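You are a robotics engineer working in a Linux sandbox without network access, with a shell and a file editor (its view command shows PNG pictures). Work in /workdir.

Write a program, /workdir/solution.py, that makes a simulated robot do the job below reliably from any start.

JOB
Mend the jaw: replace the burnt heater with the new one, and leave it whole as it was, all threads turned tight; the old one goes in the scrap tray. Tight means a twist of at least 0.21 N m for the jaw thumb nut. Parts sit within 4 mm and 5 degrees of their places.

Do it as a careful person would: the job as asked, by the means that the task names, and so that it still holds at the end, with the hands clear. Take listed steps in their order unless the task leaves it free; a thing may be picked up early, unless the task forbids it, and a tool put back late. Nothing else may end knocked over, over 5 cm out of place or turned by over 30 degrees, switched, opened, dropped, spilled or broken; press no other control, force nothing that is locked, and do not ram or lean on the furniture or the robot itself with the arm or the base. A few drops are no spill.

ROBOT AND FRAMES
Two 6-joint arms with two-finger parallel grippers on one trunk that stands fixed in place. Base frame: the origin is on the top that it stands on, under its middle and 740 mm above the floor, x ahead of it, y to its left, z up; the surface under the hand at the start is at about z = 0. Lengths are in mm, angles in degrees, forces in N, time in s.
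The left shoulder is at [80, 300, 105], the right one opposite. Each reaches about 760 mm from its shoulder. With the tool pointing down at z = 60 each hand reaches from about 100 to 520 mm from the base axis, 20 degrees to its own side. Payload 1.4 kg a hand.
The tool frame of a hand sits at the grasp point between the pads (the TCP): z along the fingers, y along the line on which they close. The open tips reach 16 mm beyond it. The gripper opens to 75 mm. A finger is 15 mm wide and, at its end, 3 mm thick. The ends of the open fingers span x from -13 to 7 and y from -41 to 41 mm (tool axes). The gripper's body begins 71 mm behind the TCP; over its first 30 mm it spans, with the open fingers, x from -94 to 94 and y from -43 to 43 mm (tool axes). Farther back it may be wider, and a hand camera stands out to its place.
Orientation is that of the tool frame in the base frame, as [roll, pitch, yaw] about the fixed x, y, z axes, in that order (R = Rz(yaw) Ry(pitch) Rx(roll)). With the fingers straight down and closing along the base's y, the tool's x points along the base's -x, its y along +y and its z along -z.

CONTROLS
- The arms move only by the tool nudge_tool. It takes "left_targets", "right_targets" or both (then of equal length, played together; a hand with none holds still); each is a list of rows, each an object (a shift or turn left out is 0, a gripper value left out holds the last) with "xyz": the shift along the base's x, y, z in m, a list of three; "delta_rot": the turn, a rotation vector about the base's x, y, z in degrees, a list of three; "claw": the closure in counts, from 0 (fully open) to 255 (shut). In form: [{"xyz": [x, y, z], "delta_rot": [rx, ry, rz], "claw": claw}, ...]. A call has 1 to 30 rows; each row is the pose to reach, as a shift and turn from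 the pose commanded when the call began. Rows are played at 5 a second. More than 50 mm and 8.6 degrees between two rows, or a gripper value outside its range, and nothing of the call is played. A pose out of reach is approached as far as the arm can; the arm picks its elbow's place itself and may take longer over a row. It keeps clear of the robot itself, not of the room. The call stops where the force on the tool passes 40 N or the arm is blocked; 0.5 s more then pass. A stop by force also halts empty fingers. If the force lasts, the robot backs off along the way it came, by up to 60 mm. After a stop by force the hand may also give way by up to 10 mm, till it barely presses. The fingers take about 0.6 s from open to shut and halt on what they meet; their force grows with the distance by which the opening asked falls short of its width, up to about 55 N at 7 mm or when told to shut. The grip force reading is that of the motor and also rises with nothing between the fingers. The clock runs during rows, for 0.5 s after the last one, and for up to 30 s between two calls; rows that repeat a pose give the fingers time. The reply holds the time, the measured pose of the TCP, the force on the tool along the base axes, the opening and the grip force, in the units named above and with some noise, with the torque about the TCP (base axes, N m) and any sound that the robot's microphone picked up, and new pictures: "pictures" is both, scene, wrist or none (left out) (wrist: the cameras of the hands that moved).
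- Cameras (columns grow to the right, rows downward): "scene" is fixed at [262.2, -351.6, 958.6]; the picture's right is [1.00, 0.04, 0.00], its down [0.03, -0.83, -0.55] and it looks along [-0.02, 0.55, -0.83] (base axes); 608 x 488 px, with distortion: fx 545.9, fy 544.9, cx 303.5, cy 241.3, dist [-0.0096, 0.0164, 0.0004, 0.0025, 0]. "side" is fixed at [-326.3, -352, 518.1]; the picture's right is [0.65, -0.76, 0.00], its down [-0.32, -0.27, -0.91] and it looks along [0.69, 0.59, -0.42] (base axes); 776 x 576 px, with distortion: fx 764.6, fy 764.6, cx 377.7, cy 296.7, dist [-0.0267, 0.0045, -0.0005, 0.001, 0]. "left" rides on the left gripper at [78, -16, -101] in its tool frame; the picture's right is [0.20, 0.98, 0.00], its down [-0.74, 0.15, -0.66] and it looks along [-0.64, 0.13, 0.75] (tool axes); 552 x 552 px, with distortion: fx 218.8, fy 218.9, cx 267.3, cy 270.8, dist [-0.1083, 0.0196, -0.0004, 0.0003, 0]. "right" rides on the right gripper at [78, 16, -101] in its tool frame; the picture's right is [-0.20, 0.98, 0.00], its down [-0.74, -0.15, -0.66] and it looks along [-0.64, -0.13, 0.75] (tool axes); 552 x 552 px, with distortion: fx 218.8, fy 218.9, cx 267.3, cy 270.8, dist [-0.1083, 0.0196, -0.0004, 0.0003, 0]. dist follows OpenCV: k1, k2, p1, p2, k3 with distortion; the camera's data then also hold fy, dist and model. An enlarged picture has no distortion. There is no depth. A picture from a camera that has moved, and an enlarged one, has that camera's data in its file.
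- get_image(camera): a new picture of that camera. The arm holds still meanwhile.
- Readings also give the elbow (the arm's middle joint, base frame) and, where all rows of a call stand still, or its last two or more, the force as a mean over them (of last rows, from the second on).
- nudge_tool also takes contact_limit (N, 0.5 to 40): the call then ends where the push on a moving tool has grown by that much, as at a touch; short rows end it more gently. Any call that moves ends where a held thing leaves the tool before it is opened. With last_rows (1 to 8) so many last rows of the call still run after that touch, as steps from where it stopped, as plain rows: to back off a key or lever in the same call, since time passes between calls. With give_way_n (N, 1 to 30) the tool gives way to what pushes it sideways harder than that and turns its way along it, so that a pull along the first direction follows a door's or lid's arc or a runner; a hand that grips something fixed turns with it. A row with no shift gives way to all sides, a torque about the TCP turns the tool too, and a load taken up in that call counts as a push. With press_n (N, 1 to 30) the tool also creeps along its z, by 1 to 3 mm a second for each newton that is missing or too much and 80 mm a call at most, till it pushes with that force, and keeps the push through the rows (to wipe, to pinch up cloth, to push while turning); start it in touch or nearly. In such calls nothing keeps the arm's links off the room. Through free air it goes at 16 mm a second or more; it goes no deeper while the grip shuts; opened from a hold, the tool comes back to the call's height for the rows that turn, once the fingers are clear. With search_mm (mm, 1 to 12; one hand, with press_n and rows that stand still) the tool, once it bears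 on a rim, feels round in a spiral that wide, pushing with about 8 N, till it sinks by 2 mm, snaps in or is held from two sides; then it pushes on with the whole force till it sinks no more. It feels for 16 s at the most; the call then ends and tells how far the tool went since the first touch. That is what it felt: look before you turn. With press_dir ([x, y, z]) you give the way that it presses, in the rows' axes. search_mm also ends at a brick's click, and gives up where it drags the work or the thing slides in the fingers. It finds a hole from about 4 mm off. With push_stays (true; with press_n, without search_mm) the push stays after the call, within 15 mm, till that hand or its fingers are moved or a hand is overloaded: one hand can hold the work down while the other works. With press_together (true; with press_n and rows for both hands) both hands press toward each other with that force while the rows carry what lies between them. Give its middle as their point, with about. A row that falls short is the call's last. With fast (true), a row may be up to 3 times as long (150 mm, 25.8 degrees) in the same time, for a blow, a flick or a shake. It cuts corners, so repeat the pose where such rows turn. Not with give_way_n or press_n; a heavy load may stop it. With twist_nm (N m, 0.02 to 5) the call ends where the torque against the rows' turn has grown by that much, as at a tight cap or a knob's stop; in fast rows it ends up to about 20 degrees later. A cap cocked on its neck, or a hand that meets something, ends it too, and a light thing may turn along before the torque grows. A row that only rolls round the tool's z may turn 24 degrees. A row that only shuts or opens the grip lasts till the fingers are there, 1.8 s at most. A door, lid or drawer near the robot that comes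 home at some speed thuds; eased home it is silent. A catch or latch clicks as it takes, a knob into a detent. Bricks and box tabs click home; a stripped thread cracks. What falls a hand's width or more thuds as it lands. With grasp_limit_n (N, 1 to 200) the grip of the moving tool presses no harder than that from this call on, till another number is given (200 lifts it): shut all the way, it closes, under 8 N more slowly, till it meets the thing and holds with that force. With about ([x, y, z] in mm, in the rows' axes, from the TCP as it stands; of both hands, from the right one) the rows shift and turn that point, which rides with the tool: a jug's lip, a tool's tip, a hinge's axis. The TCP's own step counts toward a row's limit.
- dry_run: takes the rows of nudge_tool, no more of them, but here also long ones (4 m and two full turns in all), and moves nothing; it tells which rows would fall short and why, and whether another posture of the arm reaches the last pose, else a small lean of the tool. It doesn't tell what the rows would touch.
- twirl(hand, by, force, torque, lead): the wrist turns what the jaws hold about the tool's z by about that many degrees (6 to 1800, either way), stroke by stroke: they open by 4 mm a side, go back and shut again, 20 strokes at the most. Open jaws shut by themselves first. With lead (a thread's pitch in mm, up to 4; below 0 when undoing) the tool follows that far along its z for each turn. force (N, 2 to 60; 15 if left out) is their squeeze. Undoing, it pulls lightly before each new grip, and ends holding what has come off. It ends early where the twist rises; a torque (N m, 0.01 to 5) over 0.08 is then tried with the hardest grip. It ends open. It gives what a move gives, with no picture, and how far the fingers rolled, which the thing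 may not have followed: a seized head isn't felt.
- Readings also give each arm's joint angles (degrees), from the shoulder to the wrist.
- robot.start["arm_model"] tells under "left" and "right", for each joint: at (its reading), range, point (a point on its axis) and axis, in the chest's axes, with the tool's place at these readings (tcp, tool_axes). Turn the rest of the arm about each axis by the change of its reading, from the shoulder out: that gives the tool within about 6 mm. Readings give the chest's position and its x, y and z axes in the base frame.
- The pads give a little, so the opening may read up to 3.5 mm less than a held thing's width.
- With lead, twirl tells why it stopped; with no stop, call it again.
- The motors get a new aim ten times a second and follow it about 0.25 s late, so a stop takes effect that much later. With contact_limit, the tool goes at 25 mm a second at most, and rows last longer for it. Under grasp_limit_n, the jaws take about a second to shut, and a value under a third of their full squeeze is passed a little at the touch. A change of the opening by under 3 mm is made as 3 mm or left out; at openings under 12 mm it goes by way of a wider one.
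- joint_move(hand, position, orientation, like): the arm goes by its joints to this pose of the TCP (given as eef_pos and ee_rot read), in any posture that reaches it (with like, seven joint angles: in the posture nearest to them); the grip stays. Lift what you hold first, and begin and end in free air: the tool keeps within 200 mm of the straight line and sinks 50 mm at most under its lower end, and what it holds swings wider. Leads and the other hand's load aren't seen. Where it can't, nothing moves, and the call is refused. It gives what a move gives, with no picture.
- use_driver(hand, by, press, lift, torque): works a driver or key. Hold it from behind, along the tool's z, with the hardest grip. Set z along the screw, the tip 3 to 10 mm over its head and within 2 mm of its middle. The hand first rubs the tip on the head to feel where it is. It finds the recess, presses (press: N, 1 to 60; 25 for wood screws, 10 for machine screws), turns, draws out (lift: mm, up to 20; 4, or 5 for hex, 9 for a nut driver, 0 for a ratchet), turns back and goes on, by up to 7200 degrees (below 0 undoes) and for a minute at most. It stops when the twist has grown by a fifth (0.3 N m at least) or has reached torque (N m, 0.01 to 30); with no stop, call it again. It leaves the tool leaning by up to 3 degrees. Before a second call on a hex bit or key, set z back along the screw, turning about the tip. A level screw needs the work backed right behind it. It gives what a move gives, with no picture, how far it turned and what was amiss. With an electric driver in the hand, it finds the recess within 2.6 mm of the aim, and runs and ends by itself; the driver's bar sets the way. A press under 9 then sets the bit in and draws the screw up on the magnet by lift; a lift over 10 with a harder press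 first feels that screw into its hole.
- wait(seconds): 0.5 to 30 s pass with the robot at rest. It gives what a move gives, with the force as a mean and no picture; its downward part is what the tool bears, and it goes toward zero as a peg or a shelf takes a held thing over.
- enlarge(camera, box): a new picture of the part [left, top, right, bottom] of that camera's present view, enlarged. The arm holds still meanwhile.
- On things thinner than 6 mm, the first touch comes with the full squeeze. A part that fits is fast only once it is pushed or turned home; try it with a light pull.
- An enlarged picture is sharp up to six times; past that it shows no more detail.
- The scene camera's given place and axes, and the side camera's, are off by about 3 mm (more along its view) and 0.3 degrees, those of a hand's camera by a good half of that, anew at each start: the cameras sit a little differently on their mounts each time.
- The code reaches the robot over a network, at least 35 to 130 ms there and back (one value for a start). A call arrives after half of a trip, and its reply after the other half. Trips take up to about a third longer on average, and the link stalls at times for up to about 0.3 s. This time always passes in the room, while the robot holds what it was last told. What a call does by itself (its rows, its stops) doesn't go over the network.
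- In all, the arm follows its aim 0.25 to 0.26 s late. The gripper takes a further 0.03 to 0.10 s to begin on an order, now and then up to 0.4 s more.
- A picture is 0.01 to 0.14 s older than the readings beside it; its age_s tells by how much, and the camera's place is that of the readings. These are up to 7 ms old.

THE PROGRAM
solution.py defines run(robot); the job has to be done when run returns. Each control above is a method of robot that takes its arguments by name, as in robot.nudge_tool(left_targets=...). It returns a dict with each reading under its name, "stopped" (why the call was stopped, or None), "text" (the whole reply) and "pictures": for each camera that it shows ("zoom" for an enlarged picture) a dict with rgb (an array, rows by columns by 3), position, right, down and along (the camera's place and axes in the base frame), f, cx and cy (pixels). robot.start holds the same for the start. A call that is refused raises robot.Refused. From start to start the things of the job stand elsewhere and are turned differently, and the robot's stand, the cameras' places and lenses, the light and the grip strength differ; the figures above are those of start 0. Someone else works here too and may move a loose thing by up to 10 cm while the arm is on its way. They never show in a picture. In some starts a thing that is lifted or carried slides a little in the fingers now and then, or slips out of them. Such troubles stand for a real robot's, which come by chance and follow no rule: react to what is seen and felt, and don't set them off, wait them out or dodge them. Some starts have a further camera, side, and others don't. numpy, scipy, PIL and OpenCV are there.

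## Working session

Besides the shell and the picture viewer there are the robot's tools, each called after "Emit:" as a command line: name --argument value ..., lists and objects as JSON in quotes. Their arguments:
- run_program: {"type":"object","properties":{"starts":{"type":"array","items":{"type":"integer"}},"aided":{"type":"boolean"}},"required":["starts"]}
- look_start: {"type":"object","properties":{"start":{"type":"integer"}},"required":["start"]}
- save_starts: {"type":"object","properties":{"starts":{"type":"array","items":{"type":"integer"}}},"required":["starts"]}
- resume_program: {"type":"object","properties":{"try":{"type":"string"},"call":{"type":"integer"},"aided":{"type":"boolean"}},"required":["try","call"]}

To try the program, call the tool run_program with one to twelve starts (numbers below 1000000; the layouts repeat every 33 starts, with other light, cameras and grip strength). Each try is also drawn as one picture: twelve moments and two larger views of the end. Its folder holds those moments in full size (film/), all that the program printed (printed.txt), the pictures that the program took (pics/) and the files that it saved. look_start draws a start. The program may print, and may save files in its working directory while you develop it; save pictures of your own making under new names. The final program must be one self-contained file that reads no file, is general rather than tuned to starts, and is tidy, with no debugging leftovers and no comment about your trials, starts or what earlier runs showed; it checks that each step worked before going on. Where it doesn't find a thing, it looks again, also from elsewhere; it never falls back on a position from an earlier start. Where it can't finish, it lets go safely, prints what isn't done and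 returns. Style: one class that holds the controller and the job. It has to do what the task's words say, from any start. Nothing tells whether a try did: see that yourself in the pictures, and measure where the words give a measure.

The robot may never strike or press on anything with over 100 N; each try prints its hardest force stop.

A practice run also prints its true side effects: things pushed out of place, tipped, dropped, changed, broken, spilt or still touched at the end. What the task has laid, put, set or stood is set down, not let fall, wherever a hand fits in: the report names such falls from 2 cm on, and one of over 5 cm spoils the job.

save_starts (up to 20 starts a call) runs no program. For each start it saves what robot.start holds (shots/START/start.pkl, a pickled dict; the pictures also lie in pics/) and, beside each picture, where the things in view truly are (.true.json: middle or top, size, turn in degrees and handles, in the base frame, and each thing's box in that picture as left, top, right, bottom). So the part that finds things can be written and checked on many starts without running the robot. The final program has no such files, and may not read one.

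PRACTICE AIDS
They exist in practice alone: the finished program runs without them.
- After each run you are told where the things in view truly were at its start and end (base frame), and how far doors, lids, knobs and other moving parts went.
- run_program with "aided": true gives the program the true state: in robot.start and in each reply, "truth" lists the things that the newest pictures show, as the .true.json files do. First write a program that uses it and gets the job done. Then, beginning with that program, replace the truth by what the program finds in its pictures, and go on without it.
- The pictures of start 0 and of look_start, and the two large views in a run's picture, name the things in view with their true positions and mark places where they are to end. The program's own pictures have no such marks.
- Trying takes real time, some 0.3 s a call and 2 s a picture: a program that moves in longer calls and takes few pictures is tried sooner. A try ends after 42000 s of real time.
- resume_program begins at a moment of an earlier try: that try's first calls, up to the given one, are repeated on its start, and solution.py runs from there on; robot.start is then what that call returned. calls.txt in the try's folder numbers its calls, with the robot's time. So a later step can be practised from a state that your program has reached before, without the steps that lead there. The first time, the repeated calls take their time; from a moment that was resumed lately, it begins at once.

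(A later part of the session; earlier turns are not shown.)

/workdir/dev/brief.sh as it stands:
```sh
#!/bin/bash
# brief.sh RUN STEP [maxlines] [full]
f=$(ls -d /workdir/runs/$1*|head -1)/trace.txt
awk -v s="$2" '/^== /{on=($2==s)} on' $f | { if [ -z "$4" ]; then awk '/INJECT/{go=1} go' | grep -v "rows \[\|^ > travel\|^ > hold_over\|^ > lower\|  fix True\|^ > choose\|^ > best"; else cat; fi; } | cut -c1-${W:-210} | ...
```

```bash
cd /workdir && W=260 dev/brief.sh 024_start5 1 45; W=300 dev/brief.sh 024_start5 2 12;  W=300 dev/brief.sh 024_start5 3 14; W=300 dev/brief.sh 024_start5 6 40
```

```text
INJECT first nut 26 of 32
    way z [112 112 112 103 103 103 103 102  77  54  49  49  49  49  49]
PRINT the first nut slipped from the fingers
 > recover first nut 1
 > seek first nut 1
  measure first nut False [fit 57 sup 0.02 len 174 d [-5.73 10.5   9.03 -0.05 -0.28  0.  ]] like 0.00 shows 0.98 J [110.64 -90.35   0.     0.     0.   122.6 ] 
 > find first nut 320
    way z [159 159 159 159 159 159 159 159 159 159 159]
   picture right 151
    TRUTH ew heater [246. -13.  26.] y90 t90; clamp bar [-1.  2. 65.] y-0 t0; thumb nut [-46. -18.  79.] y-0 t0; thumb nut [ 43. -79.  15.] y61 t180; nt heater [25.  2. 50.] y101 t90; crap tray [-271.   -8.   18.] y2 t0;
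    scan 1.00 J[ 43. -85.  16.] yaw 45 slant 0 fit# 59 0.3s
     cand True fit 75 sup 0.63 len 232 like 1.00 shows 1.00 J[ 44. -79.   5.] yaw -137 slant 179
    scan 0.44 J[ 238. -127.   16.] yaw 63 slant 0 fit# 76 3.6s
    scan 0.42 J[ 261. -127.   16.] yaw 45 slant 0 fit# 93 7.2s
    scan 0.35 J[ 218. -136.   16.] yaw 147 slant 0 fit# 110 10.1s
   picture scene 160
    TRUTH ew heater [246. -13.  26.] y90 t90; clamp bar [-1.  2. 65.] y-0 t0; thumb nut [-46. -18.  79.] y-0 t0; thumb nut [ 43. -79.  15.] y61 t180; nt heater [25.  2. 50.] y101 t90; crap tray [-271.   -8.   18.] y2 t0;
    scan 0.65 J[-5. 31. 22.] yaw 99 slant 0 fit# 127 0.2s
    scan 0.60 J[-59. -22.  79.] yaw 9 slant 0 fit# 144 1.2s
     cand True fit 160 sup 0.78 len 105 like 1.00 shows 0.58 J[-51. -18.  81.] yaw 8 slant 0
 < found J[-51. -18.  81.] yaw 8 slant 0
 > park first nut
 > pick first nut
 < grasp [   0.     -0.     30.   -173.87   46.59    0.  ] lean 0.0 0.3s
    way z [161 161 161 161 161 161 161 161 161 161 161 161 161 135]
  measure first nut False [fit 162 sup 0.68 len 43 d [ 2.66 -4.87 -4.86  0.46 -0.32  0.  ]] like 1.00 shows 0.06 J [-51.37 -17.67  65.29   0.22  -0.16   7.67] 
PRINT the first nut is not where it was
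 > recover first nut 2
 > seek first nut 2
  measure first nut True [fit 163 sup 0.61 len 69 d [ 2.59 -6.11 -2.51  1.25  0.1   0.01]] like 1.00 shows 0.19 J [-45.22 -20.15  62.77   1.1    0.74   7.68] 
 > park first nut
 > pick first nut
 < grasp [   0.     -0.     30.   -173.87   46.59    0.  ] lean 0.0 0.1s
    way z [161 161 161 133]
  measure first nut False [fit 165 sup 0.67 len 48 d [-0.4   1.36 -1.55 -0.03  0.43  0.01]] like 1.00 shows 0.06 J [-45.22 -20.15  62.77   1.1    0.74   7.68] 
PRINT the first nut is not where it was
 > recover first nut 3
 > seek first nut 3
 > find first nut 320
    way z [159 159 159 159 159]
   picture right 185
    TRUTH ew heater [246. -13.  26.] y90 t90; clamp bar [-1.  2. 65.] y-0 t0; thumb nut [-46. -18.  79.] y-0 t0; thumb nut [ 43. -79.  15.] y61 t180; nt heater [25.  2. 50.] y101 t90; crap tray [-271.   -8.   18.] y2 t0;
    scan 1.00 J[ 40. -82.  16.] yaw 63 slant 0 fit# 167 0.3s
     cand True fit 183 sup 0.57 len 239 like 1.00 shows 1.00 J[ 42. -82.  16.] yaw -117 slant 180
    scan 0.37 J[ 51. -99.  16.] yaw 135 slant 0 fit# 184 3.3s
INJECT second nut 27 of 31
    way z [126 126 126 126 117 106  70  43  43  43  43  43  43]
PRINT the second nut slipped from the fingers
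 > recover second nut 1
 > seek second nut 1
  measure second nut False [fit 761 sup 0.00 len 177 d [ 0.67  0.49  0.53 -0.01  0.01 -0.  ]] like 0.00 shows 1.00 J [-115.44 -100.52    0.      0.      0.    155.94] 
 > find second nut 320
    way z [159 159 159 159 159 159 159 159 159 159]
   picture right 456
    scan 1.00 J[ -76. -140.   16.] yaw -45 slant 0 fit# 763 0.3s
     cand True fit 779 sup 0.56 len 228 like 1.00 shows 1.00 J[ -72. -138.   15.] yaw 135 slant 179
    scan 0.76 J[ 23. -92.  16.] yaw 27 slant 0 fit# 780 3.9s
INJECT bar 0 of 42
    way z [134 134 134 134 134 134 134 134  90  51  51  51  51  51  51  51]
PRINT the bar slipped from the fingers
 > recover bar 1
 > seek bar 1
  measure bar True [fit 971 sup 0.77 len 357 d [-4.13  3.62  0.96 -0.07 -0.06 -0.04]] like 1.00 shows 0.82 J [-5.48 -0.36 50.96 -0.01 -0.09 -0.04] 
 > park bar
 > pick bar
 < grasp [ -0.    0.   31.5   0.  180.    0. ] lean 0.0 0.1s
    way z [137 137 122]
  measure bar True [fit 973 sup 0.76 len 303 d [ 4.12 -4.03 -0.53  0.07  0.03 -0.07]] like 1.00 shows 0.79 J [ 0.28 -0.29 50.42  0.02 -0.02 -0.11] 
  measure bar True [fit 975 sup 0.73 len 320 d [ 0.16  0.   -0.1   0.03 -0.01 -0.01]] like 1.00 shows 0.72 J [ 0.4  -0.18 50.33  0.04 -0.01 -0.12] 
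 < short -1.05
 < goal J[ -90. -130.   11.] yaw -0 slant 0
INJECT bar 34 of 40
    way z [ 54  54  54  54  54  87  91  91 136 136 136 134 134 134 134 134 122]
PRINT the bar slipped from the fingers
 > recover bar 2
 > seek bar 2
  measure bar False [fit 1118 sup 0.83 len 75 d [ 1.79 -2.48  0.06 -0.   -0.   -1.7 ]] like 1.00 shows 0.09 J [-7.48 -9.25  0.    0.    0.    1.66] 
 > find bar 320
    way z [160 160 160 160 160 160 159]
   picture right 831
    TRUTH ew heater [24.  2. 50.] y-90 t90; clamp bar [ -20. -128.   15.] y42 t180; thumb nut [ -73. -188.   15.] y-69 t180; thumb nut [ 42. -80.  15.] y64 t180; nt heater [-266.  -29.   12.] y125 t89; crap tray [-261.  -34.   18.] y26 t0;
    scan 1.00 J[-110.   62.   67.] yaw -11 slant 54 fit# 1120 2.9s
     cand False fit 1120 sup 0.63 len 516 like 0.00 shows 1.00 J[-118.   49.   75.] yaw -9 slant 54
    scan 0.99 J[-76.  62.  67.] yaw 169 slant 54 fit# 1121 5.3s
    scan 0.85 J[-30.  62.  75.] yaw -17 slant 54 fit# 1122 6.7s
     cand True fit 1122 sup 0.60 len 292 like 1.00 shows 0.70 J[-36.  66.  86.] yaw -15 slant 54
    scan 0.84 J[ -13. -134.   20.] yaw 45 slant 0 fit# 1123 8.1s
     cand True fit 1123 sup 0.82 len 400 like 1.00 shows 0.86 J[ -19. -131.   26.] yaw 42 slant 0
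 < found J[ -19. -131.   26.] yaw 42 slant 0
 > fetch bar
 > pick bar
 < grasp [ -0.    0.   31.5   0.  180.    0. ] lean 0.0 0.1s
    way z [158 158 158 158 158 158  87]
  measure bar True [fit 1124 sup 0.76 len 357 d [ 0.51 -0.92 -0.62 -0.07  0.28 -0.1 ]] like 1.00 shows 0.91 J [ -18.1  -130.91   14.62   -0.62    0.     42.24] 
  measure bar True [fit 1125 sup 0.74 len 371 d [ 0.03 -0.76 -0.1  -0.02  0.14 -0.14]] like 1.00 shows 0.83 J [ -17.55 -131.43   14.52   -0.7     0.13   42.11] 
 < short -0.48
PRINT the fingers missed the bar
 > recover bar 3
 > seek bar 3
 > find bar 320
    way z [159 159 159 159 159 159 159 159]
   picture right 856
    TRUTH ew heater [24.  2. 50.] y-90 t90; clamp bar [ -20. -128.   15.] y42 t180; thumb nut [ -73. -188.   15.] y-69 t180; thumb nut [ 42. -80.  15.] y64 t180; nt heater [-266.  -29.   12.] y125 t89; crap tray [-261.  -34.   18.] y26 t0;
    scan 0.84 J[ -29. -131.   11.] yaw -135 slant 0 fit# 1127 2.7s
     cand True fit 1127 sup 0.82 len 407 like 1.00 shows 0.99 J[ -19. -130.   26.] yaw -138 slant 1
 < found J[ -19. -130.   26.] yaw -138 slant 1
 > fetch bar
 > pick bar
 < grasp [ -0.    0.   31.5   0.  180.    0. ] lean 0.0 0.1s
    way z [161 161 161 161 161 161 161  87]
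  measure bar True [fit 1128 sup 0.76 len 360 d [-0.18 -1.    0.25 -0.09  0.16 -0.35]] like 1.00 shows 0.91 J [ -18.36 -131.14   15.37    0.22    0.47   41.94] 
```

```bash
cd /workdir && W=300 dev/brief.sh 024_start5 4 40 | grep -v "   scan"; W=220 dev/brief.sh 024_start5 5 50 | grep -v "   scan"
```

```text
INJECT burnt heater 31 of 63
    way z [118 118 118 116 116 116 116 118 118 120 120 120 121 121 121  77  77  70  70  70  70  70  70  70  70  70  70  70]
PRINT the burnt heater slipped from the fingers
 > recover burnt heater 1
 > seek burnt heater 1
  measure burnt heater False [fit 982 sup 0.02 len 213 d [0.35 1.45 0.   0.   0.   1.52]] like 0.00 shows 0.60 J [-155.8    -2.54    7.      0.      0.      0.63] 
 > find burnt heater 320
    way z [159 159 159 159 159 159 159 159 159]
   picture right 554
    TRUTH ew heater [246. -13.  26.] y90 t90; clamp bar [ -92. -126.   21.] y-0 t13; thumb nut [ -78. -166.   15.] y-57 t180; thumb nut [ 43. -79.  15.] y61 t180; nt heater [-177.   54.    8.] y67 t89; crap tray [-274.  -12.   18.] y1 t0;
   picture scene 563
    TRUTH ew heater [246. -13.  26.] y90 t90; clamp bar [ -92. -126.   21.] y-0 t13; thumb nut [ -78. -166.   15.] y-57 t180; thumb nut [ 43. -79.  15.] y61 t180; nt heater [-177.   54.    8.] y67 t89; crap tray [-274.  -12.   18.] y1 t0;
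     cand False fit 997 sup 0.74 len 44 like 0.00 shows 0.26 J[-399.  -62.    7.] yaw -180 slant 0
   picture side 568
    TRUTH ew heater [246. -13.  26.] y90 t90; clamp bar [ -92. -126.   21.] y-0 t13; thumb nut [ -78. -166.   15.] y-57 t180; thumb nut [ 43. -79.  15.] y61 t180; nt heater [-177.   54.    8.] y67 t89; crap tray [-274.  -12.   18.] y1 t0;
     cand False fit 1003 sup 0.47 len 31 like 1.00 shows 0.09 J[ -16. -128.   25.] yaw 50 slant 7
     cand False fit 1007 sup 0.40 len 30 like 1.00 shows 0.11 J[  89. -193.    7.] yaw 31 slant 0
    way z [160 160 160 160 160 160 160 159]
   picture right 577
    TRUTH ew heater [246. -13.  26.] y90 t90; clamp bar [ -92. -126.   21.] y-0 t13; thumb nut [ -78. -166.   15.] y-57 t180; thumb nut [ 43. -79.  15.] y61 t180; nt heater [-177.   54.    8.] y67 t89; crap tray [-274.  -12.   18.] y1 t0;
     cand True fit 1014 sup 0.46 len 191 like 1.00 shows 0.69 J[-172.   48.   15.] yaw -23 slant 1
   picture scene 586
    TRUTH ew heater [246. -13.  26.] y90 t90; clamp bar [ -92. -126.   21.] y-0 t13; thumb nut [ -78. -166.   15.] y-57 t180; thumb nut [ 43. -79.  15.] y61 t180; nt heater [-177.   54.    8.] y67 t89; crap tray [-274.  -12.   18.] y1 t0;
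INJECT new heater 27 of 49
    way z [ 55  55  55  55  55  52  52  72  72  72  72  76  77  77  77  77  77 115 115 115  79]
PRINT the new heater slipped from the fingers
 > recover new heater 1
 > seek new heater 1
  measure new heater True [fit 1066 sup 0.40 len 98 d [ 9.57 -6.71 -0.   -0.   -0.   -1.18]] like 1.00 shows 0.41 J [80.86 -2.95  7.    0.   -0.   -0.96] 
 > fetch new heater
 > pick new heater
 < grasp [ 34.   0.   9.   0. 180.   0.] lean 0.0 0.4s
    way z [104 104 104 104  56]
  measure new heater True [fit 1067 sup 0.51 len 112 d [ 5.59 -4.72 -0.   -0.   -0.   -2.57]] like 0.75 shows 0.47 J [88.15 -2.34  7.    0.   -0.01 -3.52] 
  measure new heater True [fit 1068 sup 0.39 len 108 d [-3.18 -3.94 -0.   -0.   -0.    1.9 ]] like 0.62 shows 0.47 J [88.68 -7.38  6.99 -0.   -0.01 -1.63] 
 < short 2.15
PRINT the new heater cannot be put down in this grasp
 > recover new heater 2
 > park new heater
 < goal J[ 188. -130.    7.] yaw -0 slant 0
 > set_down 20
    way z [73 73 73 73 73 60 31 31 31 31 31 36 36 36]
  measure new heater False [fit 1069 sup 0.12 len 221 d [-0.43  0.39  0.    0.    0.    0.01]] like 0.67 shows 0.91 J [ 160.7  -130.15   27.08   -0.23    0.12   -0.13] in hand [35.03 -0.    8.38]
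  measure new heater False [fit 1070 sup 0.15 len 193 d [ 5.86 -5.64 -0.03 -0.01 -0.01 -0.05]] like 0.89 shows 0.87 J [ 160.7  -130.15   27.08   -0.23    0.12   -0.13] in hand [35.03 -0.    8.38]
 < short 1.3
 > let_go
  measure new heater False [fit 1071 sup 0.23 len 272 d [-4.96  4.42  0.03 -0.01 -0.02  0.94]] like 0.64 shows 1.00 J [ 159.91 -130.84    8.5    -0.24    0.32    0.27] 
PRINT the new heater is not where it was put
 > recover new heater 3
 > seek new heater 3
 > find new heater 320
    way z [159 159 159 159 159 159 159 159 159 159]
   picture right 727
    TRUTH ew heater [ 173. -123.    8.] y-92 t89; clamp bar [ -85. -135.   21.] y23 t13; thumb nut [ -72. -172.   15.] y-59 t180; thumb nut [ 43. -79.  15.] y61 t180; nt heater [-266.  -29.   12.] y125 t89;
     cand True fit 1074 sup 0.63 len 229 like 1.00 shows 1.00 J[ 177. -125.    8.] yaw -3 slant 1
   picture scene 736
    TRUTH ew heater [ 173. -123.    8.] y-92 t89; clamp bar [ -85. -135.   21.] y23 t13; thumb nut [ -72. -172.   15.] y-59 t180; thumb nut [ 43. -79.  15.] y61 t180; nt heater [-266.  -29.   12.] y125 t89;
     cand False fit 1088 sup 0.71 len 114 like 0.33 shows 0.65 J[309.  25.  35.] yaw -75 slant 6
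   picture side 741
    TRUTH ew heater [ 173. -123.    8.] y-92 t89; clamp bar [ -85. -135.   21.] y23 t13; thumb nut [ -72. -172.   15.] y-59 t180; thumb nut [ 43. -79.  15.] y61 t180; nt heater [-266.  -29.   12.] y125 t89;
     cand True fit 1092 sup 0.75 len 281 like 1.00 shows 1.00 J[ 177. -125.    8.] yaw -4 slant 1
 < found J[ 177. -125.    8.] yaw -4 slant 1
 > fetch new heater
```

```bash
cd /workdir && for k in 1 2; do W=300 dev/brief.sh 024_start11 $k 40 | grep  "INJ\|TRUTH\|found\|PRINT" | uniq; done; W=240 dev/brief.sh 024_start11 3 44 | grep -v "   scan\|way z"; for k in 4 5 6 7 8; do W=300 dev/brief.sh 024_start11 $k 400 | grep  "INJ\|TRUTH\|found\|PRINT\|< goal\|> park" | uniq; done
```

```text
INJECT first nut 11 of 31
PRINT the first nut slipped from the fingers
    TRUTH ew heater [245. -12.  26.] y90 t90; clamp bar [-1.  3. 65.] y0 t0; thumb nut [-47. -16.  79.] y0 t0; thumb nut [ 135. -120.   15.] y-57 t180; nt heater [24.  4. 50.] y101 t90; crap tray [-271.   -7.   18.] y2 t0;
 < found J[ 135. -121.   13.] yaw -98 slant 180
INJECT second nut 5 of 27
PRINT the second nut slipped from the fingers
    TRUTH ew heater [245. -12.  26.] y90 t90; clamp bar [-1.  3. 65.] y0 t0; thumb nut [-59. -86.  15.] y-132 t180; thumb nut [ 135. -120.   15.] y-57 t180; nt heater [24.  4. 50.] y101 t90; crap tray [-271.   -7.   18.] y2 t0;
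 < found J[ 136. -125.   14.] yaw -124 slant 179
INJECT bar 22 of 33
  measure bar False [fit 505 sup 0.35 len 281 d [-2.23  2.34 -2.66  4.51  4.57  0.81]] like 1.00 shows 0.72 J [ -27.89 -127.36   19.31    0.47   -0.78    0.37] in hand [-0.62 -0.   29.11]
  measure bar False [fit 506 sup 0.34 len 278 d [ 2.12 -1.83 -3.79  1.65  1.67  0.04]] like 1.00 shows 0.76 J [ -27.84 -127.55   19.3     0.37   -0.88    0.36] in hand [-0.62 -0.   29.11]
  measure bar False [fit 507 sup 0.36 len 280 d [-2.24  2.35 -2.83  4.48  4.45  0.76]] like 0.92 shows 0.72 J [ -29.47 -130.77   19.49   -0.04   -0.36   -0.12] in hand [-0.62 -0.   29.11]
  measure bar False [fit 508 sup 0.35 len 277 d [ 1.97 -2.01 -4.73  1.84  1.83  0.02]] like 1.00 shows 0.76 J [ -29.44 -131.4    19.06   -0.14   -0.45   -0.12] in hand [-0.62 -0.   29.11]
 < short 21.6
PRINT the bar did not go down
 > recover bar 2
 > park bar
 < goal J[ -30. -130.   11.] yaw 0 slant 0
 > set_down 20
  measure bar False [fit 509 sup 0.36 len 282 d [-1.84  1.96 -2.74  4.82  4.81  0.81]] like 1.00 shows 0.72 J [ -27.11 -128.13   20.31    0.47   -0.68    0.07] in hand [-0.62 -0.   29.11]
  measure bar False [fit 510 sup 0.34 len 278 d [ 2.31 -1.97 -3.59  1.51  1.51  0.03]] like 0.92 shows 0.76 J [ -27.04 -128.2    20.31    0.47   -0.68    0.07] in hand [-0.62 -0.   29.11]
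  measure bar False [fit 511 sup 0.48 len 297 d [ 1.42 -1.33 -4.01  5.52  5.51  0.44]] like 0.92 shows 0.75 J [ -29.59 -130.19   19.66   -0.14   -0.26   -0.11] in hand [-0.62 -0.   29.11]
  measure bar False [fit 512 sup 0.43 len 279 d [ 1.62 -1.35 -4.49  4.65  4.61  0.35]] like 0.92 shows 0.76 J [ -29.59 -130.33   19.66   -0.14   -0.26   -0.11] in hand [-0.62 -0.   29.11]
 < short 21.42
PRINT the bar did not go down
 > recover bar 3
 > park bar
 < goal J[ -30. -130.   11.] yaw 0 slant 0
 > set_down 20
  measure bar False [fit 513 sup 0.50 len 297 d [ 1.37 -1.17 -3.78  6.26  6.19  0.45]] like 0.92 shows 0.76 J [ -28.13 -128.92   20.4    -0.03   -0.36   -0.22] in hand [-0.62 -0.   29.11]
  measure bar False [fit 514 sup 0.41 len 279 d [ 1.83 -1.5  -4.12  3.89  3.85  0.31]] like 1.00 shows 0.76 J [ -28.06 -128.99   20.4    -0.03   -0.36   -0.22] in hand [-0.62 -0.   29.11]
 < short 21.19
PRINT the bar did not go down
 > recover bar 4
 > park bar
 < goal J[ -30. -130.   11.] yaw 0 slant 0
 > set_down 20
  measure bar False [fit 515 sup 0.42 len 297 d [ 1.6  -1.28 -4.26  5.26  5.28  0.33]] like 1.00 shows 0.76 J [ -28.63 -129.46   21.03    0.17   -0.38    0.18] in hand [-0.62 -0.   29.11]
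  measure bar False [fit 516 sup 0.35 len 278 d [ 2.36 -2.02 -3.51  1.35  1.35  0.08]] like 0.92 shows 0.77 J [ -28.63 -129.46   21.03    0.17   -0.38    0.18] in hand [-0.62 -0.   29.11]
 < short 21.43
PRINT the bar did not go down
 > recover bar 5
 > park bar
 < goal J[ -30. -130.   11.] yaw 0 slant 0
 > set_down 20
  measure bar True [fit 517 sup 0.51 len 297 d [ 1.5  -1.36 -3.41  6.37  6.37  0.51]] like 0.92 shows 0.76 J [ -27.36 -128.69   17.75    0.36    8.65    0.57] in hand [ 1.17 -0.21 32.53]
  measure bar False [fit 518 sup 0.48 len 285 d [-0.77  0.65 -1.33  0.91  0.89 -0.31]] like 0.92 shows 0.73 J [ -27.3  -130.31   21.39   -0.02   -0.89   -0.33] in hand [ 1.17 -0.21 32.53]
INJECT burnt heater 40 of 56
PRINT the burnt heater slipped from the fingers
    TRUTH ew heater [245. -12.  26.] y90 t90; clamp bar [ -29. -128.   21.] y-1 t13; thumb nut [-67. -88.  15.] y-137 t180; thumb nut [ 135. -120.   15.] y-57 t180; nt heater [-196.  -17.   33.] y105 t73; crap tray [-271.   -7.   18.] y2 t0;
 < found J[-191.  -20.   34.] yaw -1 slant 15
 > park burnt heater
 < goal J[-207. -188.    7.] yaw -70 slant 0
 < goal J[-265.   -5.   11.] yaw 2 slant 0
 < goal J[-268.  -11.   15.] yaw 2 slant 0
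INJECT new heater 23 of 41
PRINT the new heater slipped from the fingers
    TRUTH ew heater [127.  -3.  44.] y-109 t98; clamp bar [ -29. -128.   21.] y-1 t13; thumb nut [-67. -88.  15.] y-137 t180; thumb nut [ 135. -120.   15.] y-57 t180; nt heater [-269.   -4.   12.] y93 t89; crap tray [-271.   -7.   18.] y2 t0;
 < found J[129.  -9.  47.] yaw -6 slant 10
 > park new heater
 < goal J[ 158. -180.    7.] yaw 0 slant 0
 < goal J[28.  0. 49.] yaw 0 slant 0
INJECT bar 9 of 34
PRINT the bar slipped from the fingers
    TRUTH ew heater [24.  4. 50.] y-90 t90; clamp bar [ -28. -101.   21.] y-5 t13; thumb nut [-64. -57.  15.] y-137 t180; thumb nut [ 135. -120.   15.] y-57 t180; nt heater [-269.   -4.   12.] y93 t89; crap tray [-271.   -7.   18.] y2 t0;
 < found J[ -27. -104.   19.] yaw 176 slant 9
 > park bar
 < goal J[ -30. -130.   11.] yaw 0 slant 0
PRINT the bar slipped from the fingers
    TRUTH ew heater [24.  4. 50.] y-90 t90; clamp bar [ -32. -125.   15.] y-1 t0; thumb nut [-64. -57.  15.] y-137 t180; thumb nut [ 135. -120.   15.] y-57 t180; nt heater [-269.   -4.   12.] y93 t89; crap tray [-271.   -7.   18.] y2 t0;
 < found J[ -31. -129.   11.] yaw 180 slant 1
PRINT the bar is not where it was
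    TRUTH ew heater [24.  4. 50.] y-90 t90; clamp bar [ -15. -221.   15.] y1 t0; thumb nut [-64. -57.  15.] y-137 t180; thumb nut [ 135. -120.   15.] y-57 t180; nt heater [-269.   -4.   12.] y93 t89; crap tray [-271.   -7.   18.] y2 t0;
 < found J[ -13. -224.   13.] yaw -178 slant 0
 < goal J[ 0. -0. 61.] yaw 0 slant 0
INJECT first nut 50 of 56
PRINT the first nut slipped from the fingers
    TRUTH ew heater [24.  4. 50.] y-90 t90; clamp bar [-2.  4. 65.] y0 t0; thumb nut [-63. -57.  15.] y-135 t180; thumb nut [ 188. -195.   12.] y-129 t72; nt heater [-269.   -4.   12.] y93 t89; crap tray [-271.   -7.   18.] y2 t0;
 < found J[ 187. -195.   11.] yaw 117 slant 72
 > park first nut
 < goal J[ 210. -180.   16.] yaw 115 slant 0
PRINT first nut: twist 0.06 N m
PRINT first nut: twist 0.02 N m
PRINT first nut: twist 0.45 N m
INJECT second nut 21 of 28
PRINT the second nut slipped from the fingers
    TRUTH ew heater [24.  4. 50.] y-90 t90; clamp bar [-2.  4. 65.] y0 t0; thumb nut [-134. -110.   15.] y161 t180; thumb nut [44. 23. 79.] y-54 t0; nt heater [-269.   -4.   12.] y93 t89; crap tray [-271.   -7.   18.] y2 t0;
 < found J[-132. -109.   13.] yaw -135 slant 180
 > park second nut
 < goal J[-120. -130.   17.] yaw -173 slant 108
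PRINT the second nut is not where it was put
    TRUTH ew heater [24.  4. 50.] y-90 t90; clamp bar [-2.  4. 65.] y0 t0; thumb nut [-110. -128.   12.] y84 t72; thumb nut [44. 23. 79.] y-54 t0; nt heater [-269.   -4.   12.] y93 t89; crap tray [-271.   -7.   18.] y2 t0;
 < found J[-109. -128.   12.] yaw -172 slant 72
 > park second nut
 < goal J[-120. -130.   16.] yaw -173 slant 0
PRINT second nut: twist 0.53 N m
```

```bash
cd /workdir && W=230 dev/brief.sh 024_start5 4 400 full | awk '/< found/{go=1} go' | grep -v "   scan" | head -70; grep -l "slipped" runs/0{19,20,21,22,23}*/printed.txt
```

```text
 < found J[-172.   48.   15.] yaw -23 slant 1
 > fetch burnt heater
 > pick burnt heater
 > choose_grasp burnt heater
 < grasp [ 49.   0.   9.   0. 180.   0.] lean 0.0 0.5s
    1 rows [0. 0. 0. 0. 0. 0.] claw 28  -> #596 t747.7 J[-155.93  -23.34  158.77] z[-0.1   0.14] yaw -209.4 F[-0.4, -0.5, 0.9] Tz 0.0 w27.9 g0.1
 > travel
    way z [159 159 159 159 159 159 159 159 159 159 159 159 159 159 159 159  64]
    30 rows [  42.85   39.98    1.14   -2.2     3.69 -167.39]   -> #597 t754.6 J[-152.29   37.32  158.25] z[-0.61  0.15] yaw -16.3 F[-0.7, 0.1, -1.2] Tz 0.01 w27.9 g0.1
    5 rows [  0.42   1.5  -94.59   0.19   0.15  -6.32]   -> #598 t756.3 J[-152.43   38.98   65.5 ] z[-0.62  0.46] yaw -22.7 F[0.7, 0.3, 1.5] Tz 0.0 w27.9 g0.0
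  measure burnt heater True [fit 1033 sup 0.64 len 187 d [ 3.53  5.52  0.06 -0.02  0.03 -2.  ]] like 1.00 shows 0.83 J [-199.38   64.84   15.4     0.18    0.85  -24.65] 
    3 rows [  2.09   5.44 -23.71   0.02   0.25  -1.91]   -> #601 t759.0 J[-153.92   44.56   41.06] z[-0.99  0.35] yaw -24.5 F[0.1, 0.1, 0.5] Tz 0.0 w27.9 g0.0
  measure burnt heater True [fit 1034 sup 0.57 len 201 d [-0.89  1.84  0.02 -0.03 -0.01 -0.09]] like 1.00 shows 0.84 J [-201.31   65.52   15.42    0.18    0.82  -24.74] 
    1 rows [-1.63  2.23 -5.36 -0.08 -0.11 -0.22]   -> #604 t761.3 J[-156.51   45.24   36.15] z[-0.85  0.42] yaw -24.8 F[0.4, -0.2, 1.3] Tz 0.05 w27.9 g0.0
 > lower 12
    14 rows [ -0.56  -0.2  -26.4   -0.12  -0.02   0.09]  {'contact_limit': 6} -> #605 t764.8 J[-157.22   45.22   15.61] z[-0.85  0.42] yaw -24.9 F[-0.1, -0.3, 1.8] Tz 0.01 w27.9 g0.0 stopped in row 14 (right hand): the force on th
 < short -6.09
    1 rows [ 0.02  0.01  1.99 -0.   -0.    0.  ]   -> #606 t765.6 J[-156.95   45.35   16.51] z[-0.89  0.33] yaw -24.9 F[-1.2, 0.4, -0.1] Tz 0.0 w27.9 g0.1
    1 rows [0. 0. 0. 0. 0. 0.] claw 0 {'grasp_limit_n': 50} -> #607 t766.7 J[-157.51   45.21   16.91] z[-0.93  0.24] yaw -24.8 F[-0.1, -0.6, 0.7] Tz 0.0 w11.3 g55.3
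    3 rows [ 0.19  0.09 15.97  0.   -0.   -0.  ]   -> #608 t767.9 J[-157.63   44.85   31.64] z[-0.88  0.11] yaw -24.9 F[-0.1, -0.1, -1.5] Tz 0.0 w11.3 g54.9
 > best_of
 < goal J[-271.   -3.   12.] yaw 2 slant 0
 > travel
    way z [59 59 60 63 63 63 62 62 62 70 70 70]
    25 rows [-99.11  32.86  38.19  -0.32  -0.78  26.47]   -> #609 t773.9 J[-250.95   -1.38   71.01] z[-0.01  0.06] yaw 1.4 F[-1.0, -1.4, -2.2] Tz 0.01 w11.3 g55.4
  measure tray True [fit 1035 sup 0.65 len 220 d [-19.56  -6.92 -13.37  -0.04  -0.04  -0.31]] like 1.00 shows 0.72 J [-283.24  -21.38  -13.37    0.09    0.   -178.77] 
 > best_of
 < goal J[-280.  -21.   -2.] yaw 1 slant 0
 > set_down 42
 > travel
    way z [71 71 48 48 48]
    7 rows [-20.56  -7.59 -22.55  -0.04   0.1   -0.24]   -> #612 t777.5 J[-259.63  -21.55   48.39] z[ 0.   -0.01] yaw 1.5 F[1.6, 0.8, -0.6] Tz 0.0 w11.3 g54.8
 > hold_over 42 3
  measure burnt heater True [fit 1036 sup 0.73 len 198 d [ 3.35 -2.96 -0.16 -0.23 -0.24 -0.29]] like 1.00 shows 0.81 J [-303.29  -22.51   39.85   -0.     -0.45    1.18] in hand [43.74  0.39  8.04]
    1 rows [-3.01  3.9  -0.03  0.27  0.28  0.05]   -> #615 t779.8 J[-264.16  -21.96   47.8 ] z[-0.  -0.1] yaw 1.5 F[0.8, -1.1, -1.1] Tz 0.02 w11.3 g55.4
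  measure burnt heater True [fit 1037 sup 0.75 len 203 d [-0.06  0.11 -0.14 -0.19 -0.2  -0.07]] like 1.00 shows 0.80 J [-308.01  -22.68   39.62    0.01   -0.72    1.11] in hand [43.79  0.34  8.18]
 > lower 15
    29 rows [  0.13   0.23 -56.84   0.46   0.48   0.12]  {'contact_limit': 6} -> #618 t785.2 J[-264.9   -19.99   21.11] z[-0.6  -0.04] yaw 1.4 F[0.6, 0.3, 2.6] Tz 0.0 w11.3 g55.0 stopped in row 17 (right hand): the force on the to
    16 rows [ -0.57  -1.37 -30.24   0.06   0.03   0.22]  {'contact_limit': 10} -> #619 t786.5 J[-265.4  -20.2   21. ] z[-0.81  0.05] yaw 1.5 F[-0.4, 0.2, 2.8] Tz 0.05 w11.3 g55.3 stopped in row 3 (right hand): the force on the too
 < short 15.22
PRINT the burnt heater did not go down
 > recover burnt heater 2
 > park burnt heater
 > best_of
 < goal J[  98. -155.    7.] yaw -0 slant 0
 > set_down 20
 > travel
    way z [28 48 49 49 49 49 49 46 46 46 46 46 48 48 48 45 46 46 48 48 48 45 58 60 60 60 60 60 45 45 45 45 45 35 35 35]
    30 rows [  71.59 -149.34   26.46    0.26   -0.46   -0.48]   -> #620 t794.6 J[-118.01  -78.17   49.92] z[-3.37 -0.11] yaw 0.8 F[-2.0, 2.2, 5.4] Tz 0.0 w11.3 g54.8
    30 rows [  79.12 -155.     -5.3    -1.8    -2.37   -0.23]   -> #621 t801.3 J[  56.32 -128.01   43.02] z[1.87 0.21] yaw 0.8 F[-1.2, 0.9, -0.8] Tz 0.0 w11.5 g55.1
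    13 rows [ 21.39 -60.16  -8.62   1.66   1.87  -0.41]   -> #622 t804.6 J[ 114.44 -155.85   33.45] z[-0.42 -0.15] yaw 0.3 F[-1.0, 0.6, -1.4] Tz 0.04 w11.5 g54.9
 > hold_over 20 3
  measure burnt heater True [fit 1038 sup 0.88 len 203 d [-0.63  0.26  0.07  0.1   0.1   0.14]] like 1.00 shows 0.82 J [  69.97 -156.     25.66   -0.15   -0.16    0.04] in hand [44.5   0.15  8.04]
 > lower 15
    17 rows [  0.42   0.77 -33.72   0.22   0.01  -0.04]  {'contact_limit': 6} -> #625 t809.1 J[ 114.03 -155.52   16.92] z[-0.52 -0.16] yaw 0.4 F[-0.4, 0.2, -0.8] Tz 0.0 w11.5 g55.0 stopped in row 12 (right hand): the force on the 
 < short 2.25
 > let_go
    1 rows [0. 0. 0. 0. 0. 0.] claw 28  -> #626 t810.1 J[ 113.89 -155.38   17.02] z[-0.63  0.03] yaw 0.4 F[-0.2, 0.6, -0.2] Tz 0.02 w27.5 g0.1
    5 rows [ 0.25 -0.15 29.96 -0.   -0.    0.  ]   -> #627 t811.8 J[ 113.48 -155.18   45.06] z[-0.93 -0.08] yaw 0.4 F[0.4, -0.5, -0.1] Tz -0.01 w27.5 g0.0
  measure burnt heater True [fit 1039 sup 0.70 len 259 d [-3.03 -4.18 -0.   -0.02 -0.02 -1.13]] like 0.93 shows 1.00 J [  70.26 -160.78    9.28   -0.16    0.01   -0.99] 
 > fetch burnt heater
 > pick burnt heater
 > choose_grasp burnt heater
 < grasp [ -1.   0.   9.   0. 180.   0.] lean 0.0 0.5s
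    1 rows [0. 0. 0. 0. 0. 0.] claw 28  -> #630 t814.6 J[ 113.69 -155.11   45.26] z[-0.93 -0.08] yaw 0.4 F[1.4, 0.4, -0.7] Tz 0.01 w27.5 g0.0
 > travel
    way z [58 58 58 58]
    4 rows [-35.12  27.86  13.22  -0.7   -0.54  -1.35]   -> #631 t816.1 J[  68.88 -160.23   59.36] z[-0.49 -0.03] yaw -0.7 F[1.7, -0.8, 0.4] Tz 0.04 w27.5 g0.1
  measure burnt heater True [fit 1040 sup 0.72 len 264 d [ 0.22  0.83 -0.06 -0.08 -0.07  0.3 ]] like 0.93 shows 1.00 J [  69.83 -160.03    9.23   -0.16   -0.1    -0.69] 
    2 rows [ -0.06   0.24 -23.11  -0.5   -0.32   0.04]   -> #634 t818.6 J[  67.96 -159.46   37.73] z[0.32 0.1 ] yaw -0.8 F[1.9, 0.6, 0.4] Tz 0.02 w27.5 g0.1
runs/022_start12/printed.txt
runs/023_start20/printed.txt
runs/023_start22/printed.txt
runs/023_start23/printed.txt
runs/023_start9/printed.txt
```

```bash
cd /workdir && W=230 dev/brief.sh 024_start11 7 400 full | grep -v "   scan" | head -64;  W=230 dev/brief.sh 024_start5 7 400 full | grep -v "   scan" | grep "TRUTH\|found" | head -3
```

```text
== 7 persist screw_on first nut
 > fetch first nut
 > pick first nut
 > choose_grasp first nut
 < grasp [  4.58  -2.65  13.72 -46.66  12.5  143.59] lean 144.0 0.1s
    1 rows [0. 0. 0. 0. 0. 0.] claw 42  -> #796 t928.1 J[ -3.79   0.98 110.99] z[-0.84  0.67] yaw -0.1 F[0.9, 1.6, 0.6] Tz 0.0 w41.8 g0.1
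 > travel
    way z [111 111 111 111 111 111 111 111 111 111  55]
    21 rows [  12.71 -179.46  -56.17   35.14    8.25  -67.2 ]   -> #797 t933.0 J[ 136.47 -127.06   57.87] z[-12.5   30.74] yaw -67.6 F[0.1, 0.8, 1.5] Tz -0.01 w41.8 g0.2
    1 rows [ 1.6   0.12 -2.5   0.41  0.19 -0.15]   -> #798 t933.7 J[ 136.03 -125.94   54.91] z[-13.03  30.98] yaw -67.6 F[-0.3, -0.2, 0.9] Tz 0.0 w41.8 g0.1
  measure first nut True [fit 616 sup 0.91 len 80 d [-2.53 -6.72 -6.79  0.15  0.43 -0.  ]] like 1.00 shows 0.34 J [ 138.39 -127.44   22.27  118.04 -135.07    0.21] 
    3 rows [ -1.52  -7.11 -27.77  -0.11   0.18  -0.06]   -> #801 t936.1 J[ 141.62 -130.47   27.23] z[-13.06  31.02] yaw -67.9 F[0.5, -0.2, 0.2] Tz 0.0 w41.8 g0.1
    1 rows [-2.22 -0.51 -0.56 -0.23  0.15  0.18]   -> #802 t936.8 J[ 140.44 -132.12   25.78] z[-13.09  31.  ] yaw -67.9 F[1.1, -0.2, 0.2] Tz -0.01 w41.8 g0.0
  measure first nut True [fit 617 sup 0.92 len 85 d [-0.16  0.02  0.55 -0.04  0.28 -0.  ]] like 1.00 shows 0.35 J [ 138.26 -127.55   22.82  117.85 -134.86    0.3 ] 
    1 rows [-0.41 -0.28 -4.49 -0.3   0.37  0.24]   -> #805 t938.8 J[ 141.36 -132.51   22.07] z[-13.04  30.57] yaw -67.7 F[-0.6, -0.8, -0.3] Tz -0.01 w41.8 g0.2
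    1 rows [-0.81  0.72 -0.89  0.15  0.16  0.04]   -> #806 t939.5 J[ 140.21 -132.82   19.69] z[-13.34  30.27] yaw -67.5 F[-0.3, 0.4, 0.3] Tz 0.0 w41.8 g0.0
    1 rows [ 0.29  0.12  1.41  0.19 -0.23 -0.19]   -> #807 t940.3 J[ 140.19 -133.13   20.11] z[-13.31  30.46] yaw -67.6 F[1.0, -0.2, -1.0] Tz 0.0 w41.8 g0.0
 > lower 0
    6 rows [  0.27   0.42 -11.06   0.06  -0.05  -0.14]  {'contact_limit': 6} -> #808 t942.0 J[ 139.03 -131.72   15.45] z[-13.44  30.92] yaw -67.5 F[0.3, -0.2, -0.3] Tz -0.04 w41.8 g0.0 stopped in row 6 (right hand): the force on t
    4 rows [ 0.07 -1.38 -6.36 -0.45  0.27 -0.18]  {'contact_limit': 10} -> #809 t943.4 J[ 138.86 -131.91   14.35] z[-13.04  31.34] yaw -67.7 F[-1.4, -3.9, 6.1] Tz -0.06 w41.6 g0.0
    3 rows [ 0.27 -1.38 -5.17 -0.52  0.84  0.07]  {'contact_limit': 10} -> #810 t944.5 J[ 139.23 -132.02   13.35] z[-13.96  31.44] yaw -67.9 F[-5.2, -5.9, 11.9] Tz -0.19 w41.4 g0.1
 < short 4.2
PRINT the fingers met something above the first nut
 > recover first nut 1
    1 rows [0. 0. 0. 0. 0. 0.] claw 42  -> #811 t945.2 J[ 139.29 -131.96   13.57] z[-13.99  31.52] yaw -67.9 F[-5.9, -6.2, 10.8] Tz -0.21 w41.4 g0.1
    5 rows [ 0.68 -0.31 25.16 -0.02 -0.03  0.  ]   -> #812 t946.8 J[ 142.01 -134.3    27.22] z[-13.21  29.78] yaw -67.5 F[-0.1, 0.0, -0.2] Tz 0.0 w41.8 g0.0
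 > seek first nut 1
  measure first nut True [fit 618 sup 0.89 len 73 d [-0.06  1.32 -0.04  0.02  0.22 -0.  ]] like 1.00 shows 0.29 J [ 137.29 -126.66   22.78  117.71 -134.69    0.29] 
 > fetch first nut
 > pick first nut
 > choose_grasp first nut
 < grasp [  4.58  -2.65  13.72 -46.66  12.5  143.59] lean 144.0 0.1s
    1 rows [0. 0. 0. 0. 0. 0.] claw 42  -> #815 t948.8 J[ 142.15 -134.3    27.32] z[-13.21  29.78] yaw -67.5 F[-0.4, -0.5, -0.5] Tz -0.01 w41.8 g0.1
 > travel
    way z [56 56 49]
    3 rows [ 0.46  3.54 21.84  0.73 -0.29 -0.29]   -> #816 t950.0 J[ 140.42 -131.42   51.28] z[-13.31  29.9 ] yaw -67.8 F[0.3, -0.8, 0.4] Tz 0.0 w41.8 g0.0
    1 rows [-0.44  0.44 -2.16  0.53 -0.47  0.04]   -> #817 t950.8 J[ 138.82 -130.62   48.58] z[-13.55  30.42] yaw -67.8 F[1.3, -0.4, 0.1] Tz 0.01 w41.8 g0.0
  measure first nut True [fit 619 sup 0.91 len 73 d [ 0.33 -0.18 -0.69  0.05 -0.22 -0.  ]] like 1.00 shows 0.32 J [ 137.65 -126.55   22.09  117.85 -134.86    0.19] 
    2 rows [  0.17  -1.31 -22.33  -0.1   -0.52   0.11]   -> #820 t952.9 J[ 140.47 -131.78   26.29] z[-12.99  30.62] yaw -68.0 F[0.5, -0.1, 0.3] Tz -0.02 w41.8 g0.0
  measure first nut True [fit 620 sup 0.92 len 89 d [-0.06 -1.3   0.69 -0.06 -0.04  0.  ]] like 1.00 shows 0.35 J [ 138.53 -127.51   22.78  117.88 -134.89    0.27] 
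    1 rows [-0.39 -0.63 -5.15  0.13  0.04  0.28]   -> #823 t954.9 J[ 140.16 -132.42   21.25] z[-13.21  30.58] yaw -67.6 F[-0.6, 0.2, 0.3] Tz 0.02 w41.8 g0.1
 > lower 0
    7 rows [ -0.    -0.24 -12.22   0.05   0.1   -0.12]  {'contact_limit': 6} -> #824 t957.1 J[ 139.6  -132.34   15.21] z[-13.67  31.78] yaw -67.8 F[0.4, -0.1, -0.1] Tz -0.01 w41.8 g0.0 stopped in row 7 (right hand): the force on t
    4 rows [ 0.2  -0.74 -6.22 -1.5   0.56  0.2 ]  {'contact_limit': 10} -> #825 t958.8 J[ 139.53 -131.81   15.41] z[-13.6   30.94] yaw -67.5 F[-0.3, 0.0, -0.6] Tz -0.02 w41.8 g0.0 stopped in row 4 (right hand): the force on the to
 < short 6.31
PRINT the fingers met something above the first nut
 > recover first nut 2
    1 rows [0. 0. 0. 0. 0. 0.] claw 42  -> #826 t959.5 J[ 140.64 -132.4    15.44] z[-13.31  30.45] yaw -67.4 F[-1.0, -0.1, 0.4] Tz 0.0 w41.8 g0.0
    5 rows [ 0.41 -0.19 25.15 -0.02 -0.03 -0.  ]   -> #827 t961.1 J[ 140.74 -132.78   39.27] z[-13.03  30.3 ] yaw -67.5 F[-0.3, -0.4, -0.6] Tz -0.02 w41.8 g0.1
 > seek first nut 2
  measure first nut True [fit 621 sup 0.91 len 71 d [-0.33  1.38 -0.24  0.08 -0.   -0.  ]] like 1.00 shows 0.30 J [ 137.32 -126.77   22.54  117.87 -134.88    0.14] 
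 > fetch first nut
 > pick first nut
 > choose_grasp first nut
 < grasp [  4.58  -2.65  13.72  -9.42 -35.16 -29.  ] lean 144.0 0.1s
    1 rows [0. 0. 0. 0. 0. 0.] claw 42  -> #830 t963.1 J[ 140.88 -132.78   39.37] z[-12.99  30.31] yaw -67.5 F[0.5, 0.0, -0.8] Tz -0.02 w41.8 g0.2
 > travel
    way z [56 56 56 56 57 61 67 69 69 69 66 66 65 65 64 64 64 64 63 61 59 58 49]
    30 rows [ -2.32  -1.61  30.98   1.94 -54.14  93.97]   -> #831 t970.3 J[ 140.46 -131.68   65.15] z[-28.28  21.5 ] yaw 42.5 F[1.1, -0.3, -0.6] Tz -0.01 w41.8 g0.0
    23 rows [ -0.56  -0.19 -22.22  -5.68 -55.69  50.02]   -> #832 t975.5 J[ 140.32 -133.61   49.17] z[-12.93  30.44] yaw -247.5 F[1.5, -0.2, 0.1] Tz -0.02 w41.8 g0.1
    1 rows [ 0.99  1.83 -0.32  0.5   0.24 -0.2 ]   -> #833 t976.2 J[ 139.58 -131.75   48.58] z[-13.37  30.62] yaw -247.4 F[-1.1, 0.5, -0.2] Tz 0.01 w41.8 g0.1
  measure first nut True [fit 622 sup 0.67 len 98 d [ 1.59  0.71  6.07  1.66 -1.43 -0.02]] like 1.00 shows 0.36 J [ 137.94 -125.14   28.61 -118.13  135.2     2.61] 
    2 rows [  1.62   1.58 -16.03   1.7   -1.31  -0.45]   -> #836 t978.5 J[ 139.62 -129.49   32.37] z[-13.38  32.34] yaw -247.9 F[-1.0, 0.3, 0.1] Tz -0.02 w41.8 g0.1
  measure first nut True [fit 623 sup 0.74 len 121 d [-0.35 -1.82  0.63 -1.5   0.   -0.01]] like 1.00 shows 0.49 J [ 138.98 -126.67   29.24 -118.07  135.14    0.26] 
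 < found J[ -73. -188.   18.] yaw -141 slant 180
 < found J[ -73. -188.    5.] yaw -99 slant 180
 < found J[ -73. -189.   17.] yaw -139 slant 179
```

```bash
cd /workdir && for d in runs/022* runs/023*; do echo -n "$(basename $d) "; awk '/^== /{s=$2} s==4 && /measure tray/{printf "%s | ", substr($0,16,72)} s>=1&&s<=5&&/< short/{printf "s%d:%s ", s,$3}' $d/trace.txt; echo; done
```

```text
022_start10 s1:-1.36 s2:-0.32 s3:1.73 s3:-0.18 s4:-0.64 True [fit 62 sup 0.85 len 248 d [-0.45 -1.4   3.77  0.08  0.08 -0.31]] l | s4:0.78 s5:0.3 s5:0.45 
022_start11 s1:-1.51 s2:-1.07 s3:0.7 s3:-1.27 s4:3.0 s4:0.14 True [fit 61 sup 0.86 len 224 d [-0.16 -1.05  3.23  0.23  0.24 -0.34]] l | s4:0.74 s5:2.35 s5:0.86 
022_start12 s1:-0.08 s2:-0.18 s3:1.12 s3:1.13 s4:1.81 True [fit 62 sup 0.86 len 293 d [ 1.87 -1.66 -3.21 -0.09 -0.09 -0.38]] l | s4:2.79 s5:3.32 s5:2.42 s5:1.39 
022_start13 s1:-0.93 s2:-2.18 s3:1.4 s3:-0.31 s4:-0.21 True [fit 58 sup 0.78 len 159 d [-0.57 -5.19 -3.97 -0.03  0.03  0.08]] l | s4:3.71 s5:0.37 s5:0.42 
022_start14 
022_start3 s1:-2.5 s2:-1.53 s3:1.29 s3:-1.63 s4:0.31 True [fit 62 sup 0.82 len 300 d [-0.    1.6  -0.62  0.23  0.26 -0.35]] l | s4:3.89 s5:2.95 s5:0.61 
022_start4 
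022_start5 s1:-0.35 s2:-0.74 s3:0.96 s3:0.1 s4:-0.09 True [fit 62 sup 0.87 len 301 d [-6.73 -2.63  0.85  0.27  0.29  0.64]] l | s4:-0.06 s5:-0.74 s5:0.52 
022_start6 s1:-0.74 s2:-0.15 s3:1.79 s3:0.89 s4:0.18 True [fit 77 sup 0.87 len 183 d [-14.55  -8.33  -4.32  -0.09   0.09  -0. | s4:0.19 s5:-0.0 s5:-0.67 
022_start7 s1:-1.35 s2:0.06 s3:0.51 s3:-1.19 s4:1.42 True [fit 62 sup 0.81 len 303 d [ 0.27  1.84  2.01  0.35  0.39 -0.45]] l | s4:3.23 s5:2.24 s5:0.2 
022_start8 s1:1.7 s2:-0.79 s3:0.48 s3:-0.27 s4:-0.34 True [fit 59 sup 0.88 len 183 d [ 0.85 -5.64  0.41  0.1  -0.08  0.26]] l | s4:2.74 s5:-0.52 s5:0.87 
022_start9 
023_start12 s1:-0.03 s2:-0.81 s3:-1.47 s3:1.31 s4:-1.85 True [fit 82 sup 0.87 len 237 d [ 0.44 -0.22 -3.82  0.02  0.02 -0.28]] l | s4:2.69 s5:0.32 s5:0.38 
023_start14 s1:-1.94 s2:-0.81 s3:-0.12 s3:-2.0 s4:0.34 True [fit 76 sup 0.68 len 302 d [-3.27  2.28  4.61  0.13  0.13  0.35]] l | s4:0.41 s5:0.7 s5:1.06 
023_start15 s1:-1.09 s2:-0.38 s3:0.31 s3:-0.88 s4:-0.35 True [fit 78 sup 0.87 len 305 d [-2.15  0.89  4.3   0.15  0.16 -0.26]] l | s4:0.3 s5:-2.03 s5:0.84 
023_start17 s1:-0.68 s2:0.53 s3:1.35 s3:-1.01 s4:0.87 True [fit 88 sup 0.83 len 291 d [ 6.84 11.05  0.89  0.26  0.28  0.42]] l | s4:3.72 s5:0.01 s5:0.11 
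023_start18 s1:-0.79 s2:0.88 s3:-0.62 s3:-1.61 s4:0.1 True [fit 89 sup 0.86 len 297 d [-2.23  5.23  4.1   0.18  0.19  0.36]] l | s4:2.48 s5:0.43 s5:1.24 
023_start19 s1:-1.12 s2:-0.03 s3:0.97 s3:-0.67 s4:-0.16 True [fit 83 sup 0.88 len 305 d [-0.33  1.45  4.33  0.24  0.25 -0.45]] l | s4:0.38 s5:-3.08 s5:1.06 
023_start20 s1:-1.55 s2:-0.85 s3:0.29 s3:-1.79 s4:0.41 True [fit 78 sup 0.75 len 282 d [-7.    8.04 -0.79  0.07  0.08 -1.04]] l | s4:3.38 s5:0.88 s5:1.03 
023_start21 s1:-0.61 s2:-0.23 s3:0.39 s3:-0.66 s4:1.18 True [fit 82 sup 0.86 len 247 d [ 1.73 -0.38  3.6   0.04  0.04 -0.26]] l | s4:-0.03 s5:-0.2 s5:0.81 
023_start22 s1:-0.99 s2:-3.53 s3:0.27 s3:1.44 s4:0.34 True [fit 75 sup 0.85 len 184 d [ 5.65  3.63 -2.33 -0.06  0.06 -0.37]] l | s4:1.92 s5:0.9 s5:0.63 
023_start23 s1:-1.14 s3:-1.68 s3:-1.25 s4:0.55 True [fit 112 sup 0.86 len 241 d [-2.65 -0.13  2.36  0.04  0.04  0.21]]  | s4:0.95 s5:-0.86 s5:0.39 
023_start4 s1:-2.61 s2:2.09 s3:-0.51 s3:-3.15 s4:-1.08 True [fit 92 sup 0.63 len 290 d [-2.33  5.54  4.91  0.26  0.27  0.26]] l | s4:8.12 True [fit 94 sup 0.83 len 243 d [ 0.88  0.68  4.93  0.09  0.09 -0.18]] l | s4:3.01 s5:-0.2 s5:1.41 
023_start9 s1:-0.15 s3:0.11 s3:-0.57 s4:-0.18 True [fit 94 sup 0.80 len 262 d [-7.72  5.08 -1.45  0.05  0.06 -0.36]] l | s4:3.46 s5:1.06 s5:0.48 
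```

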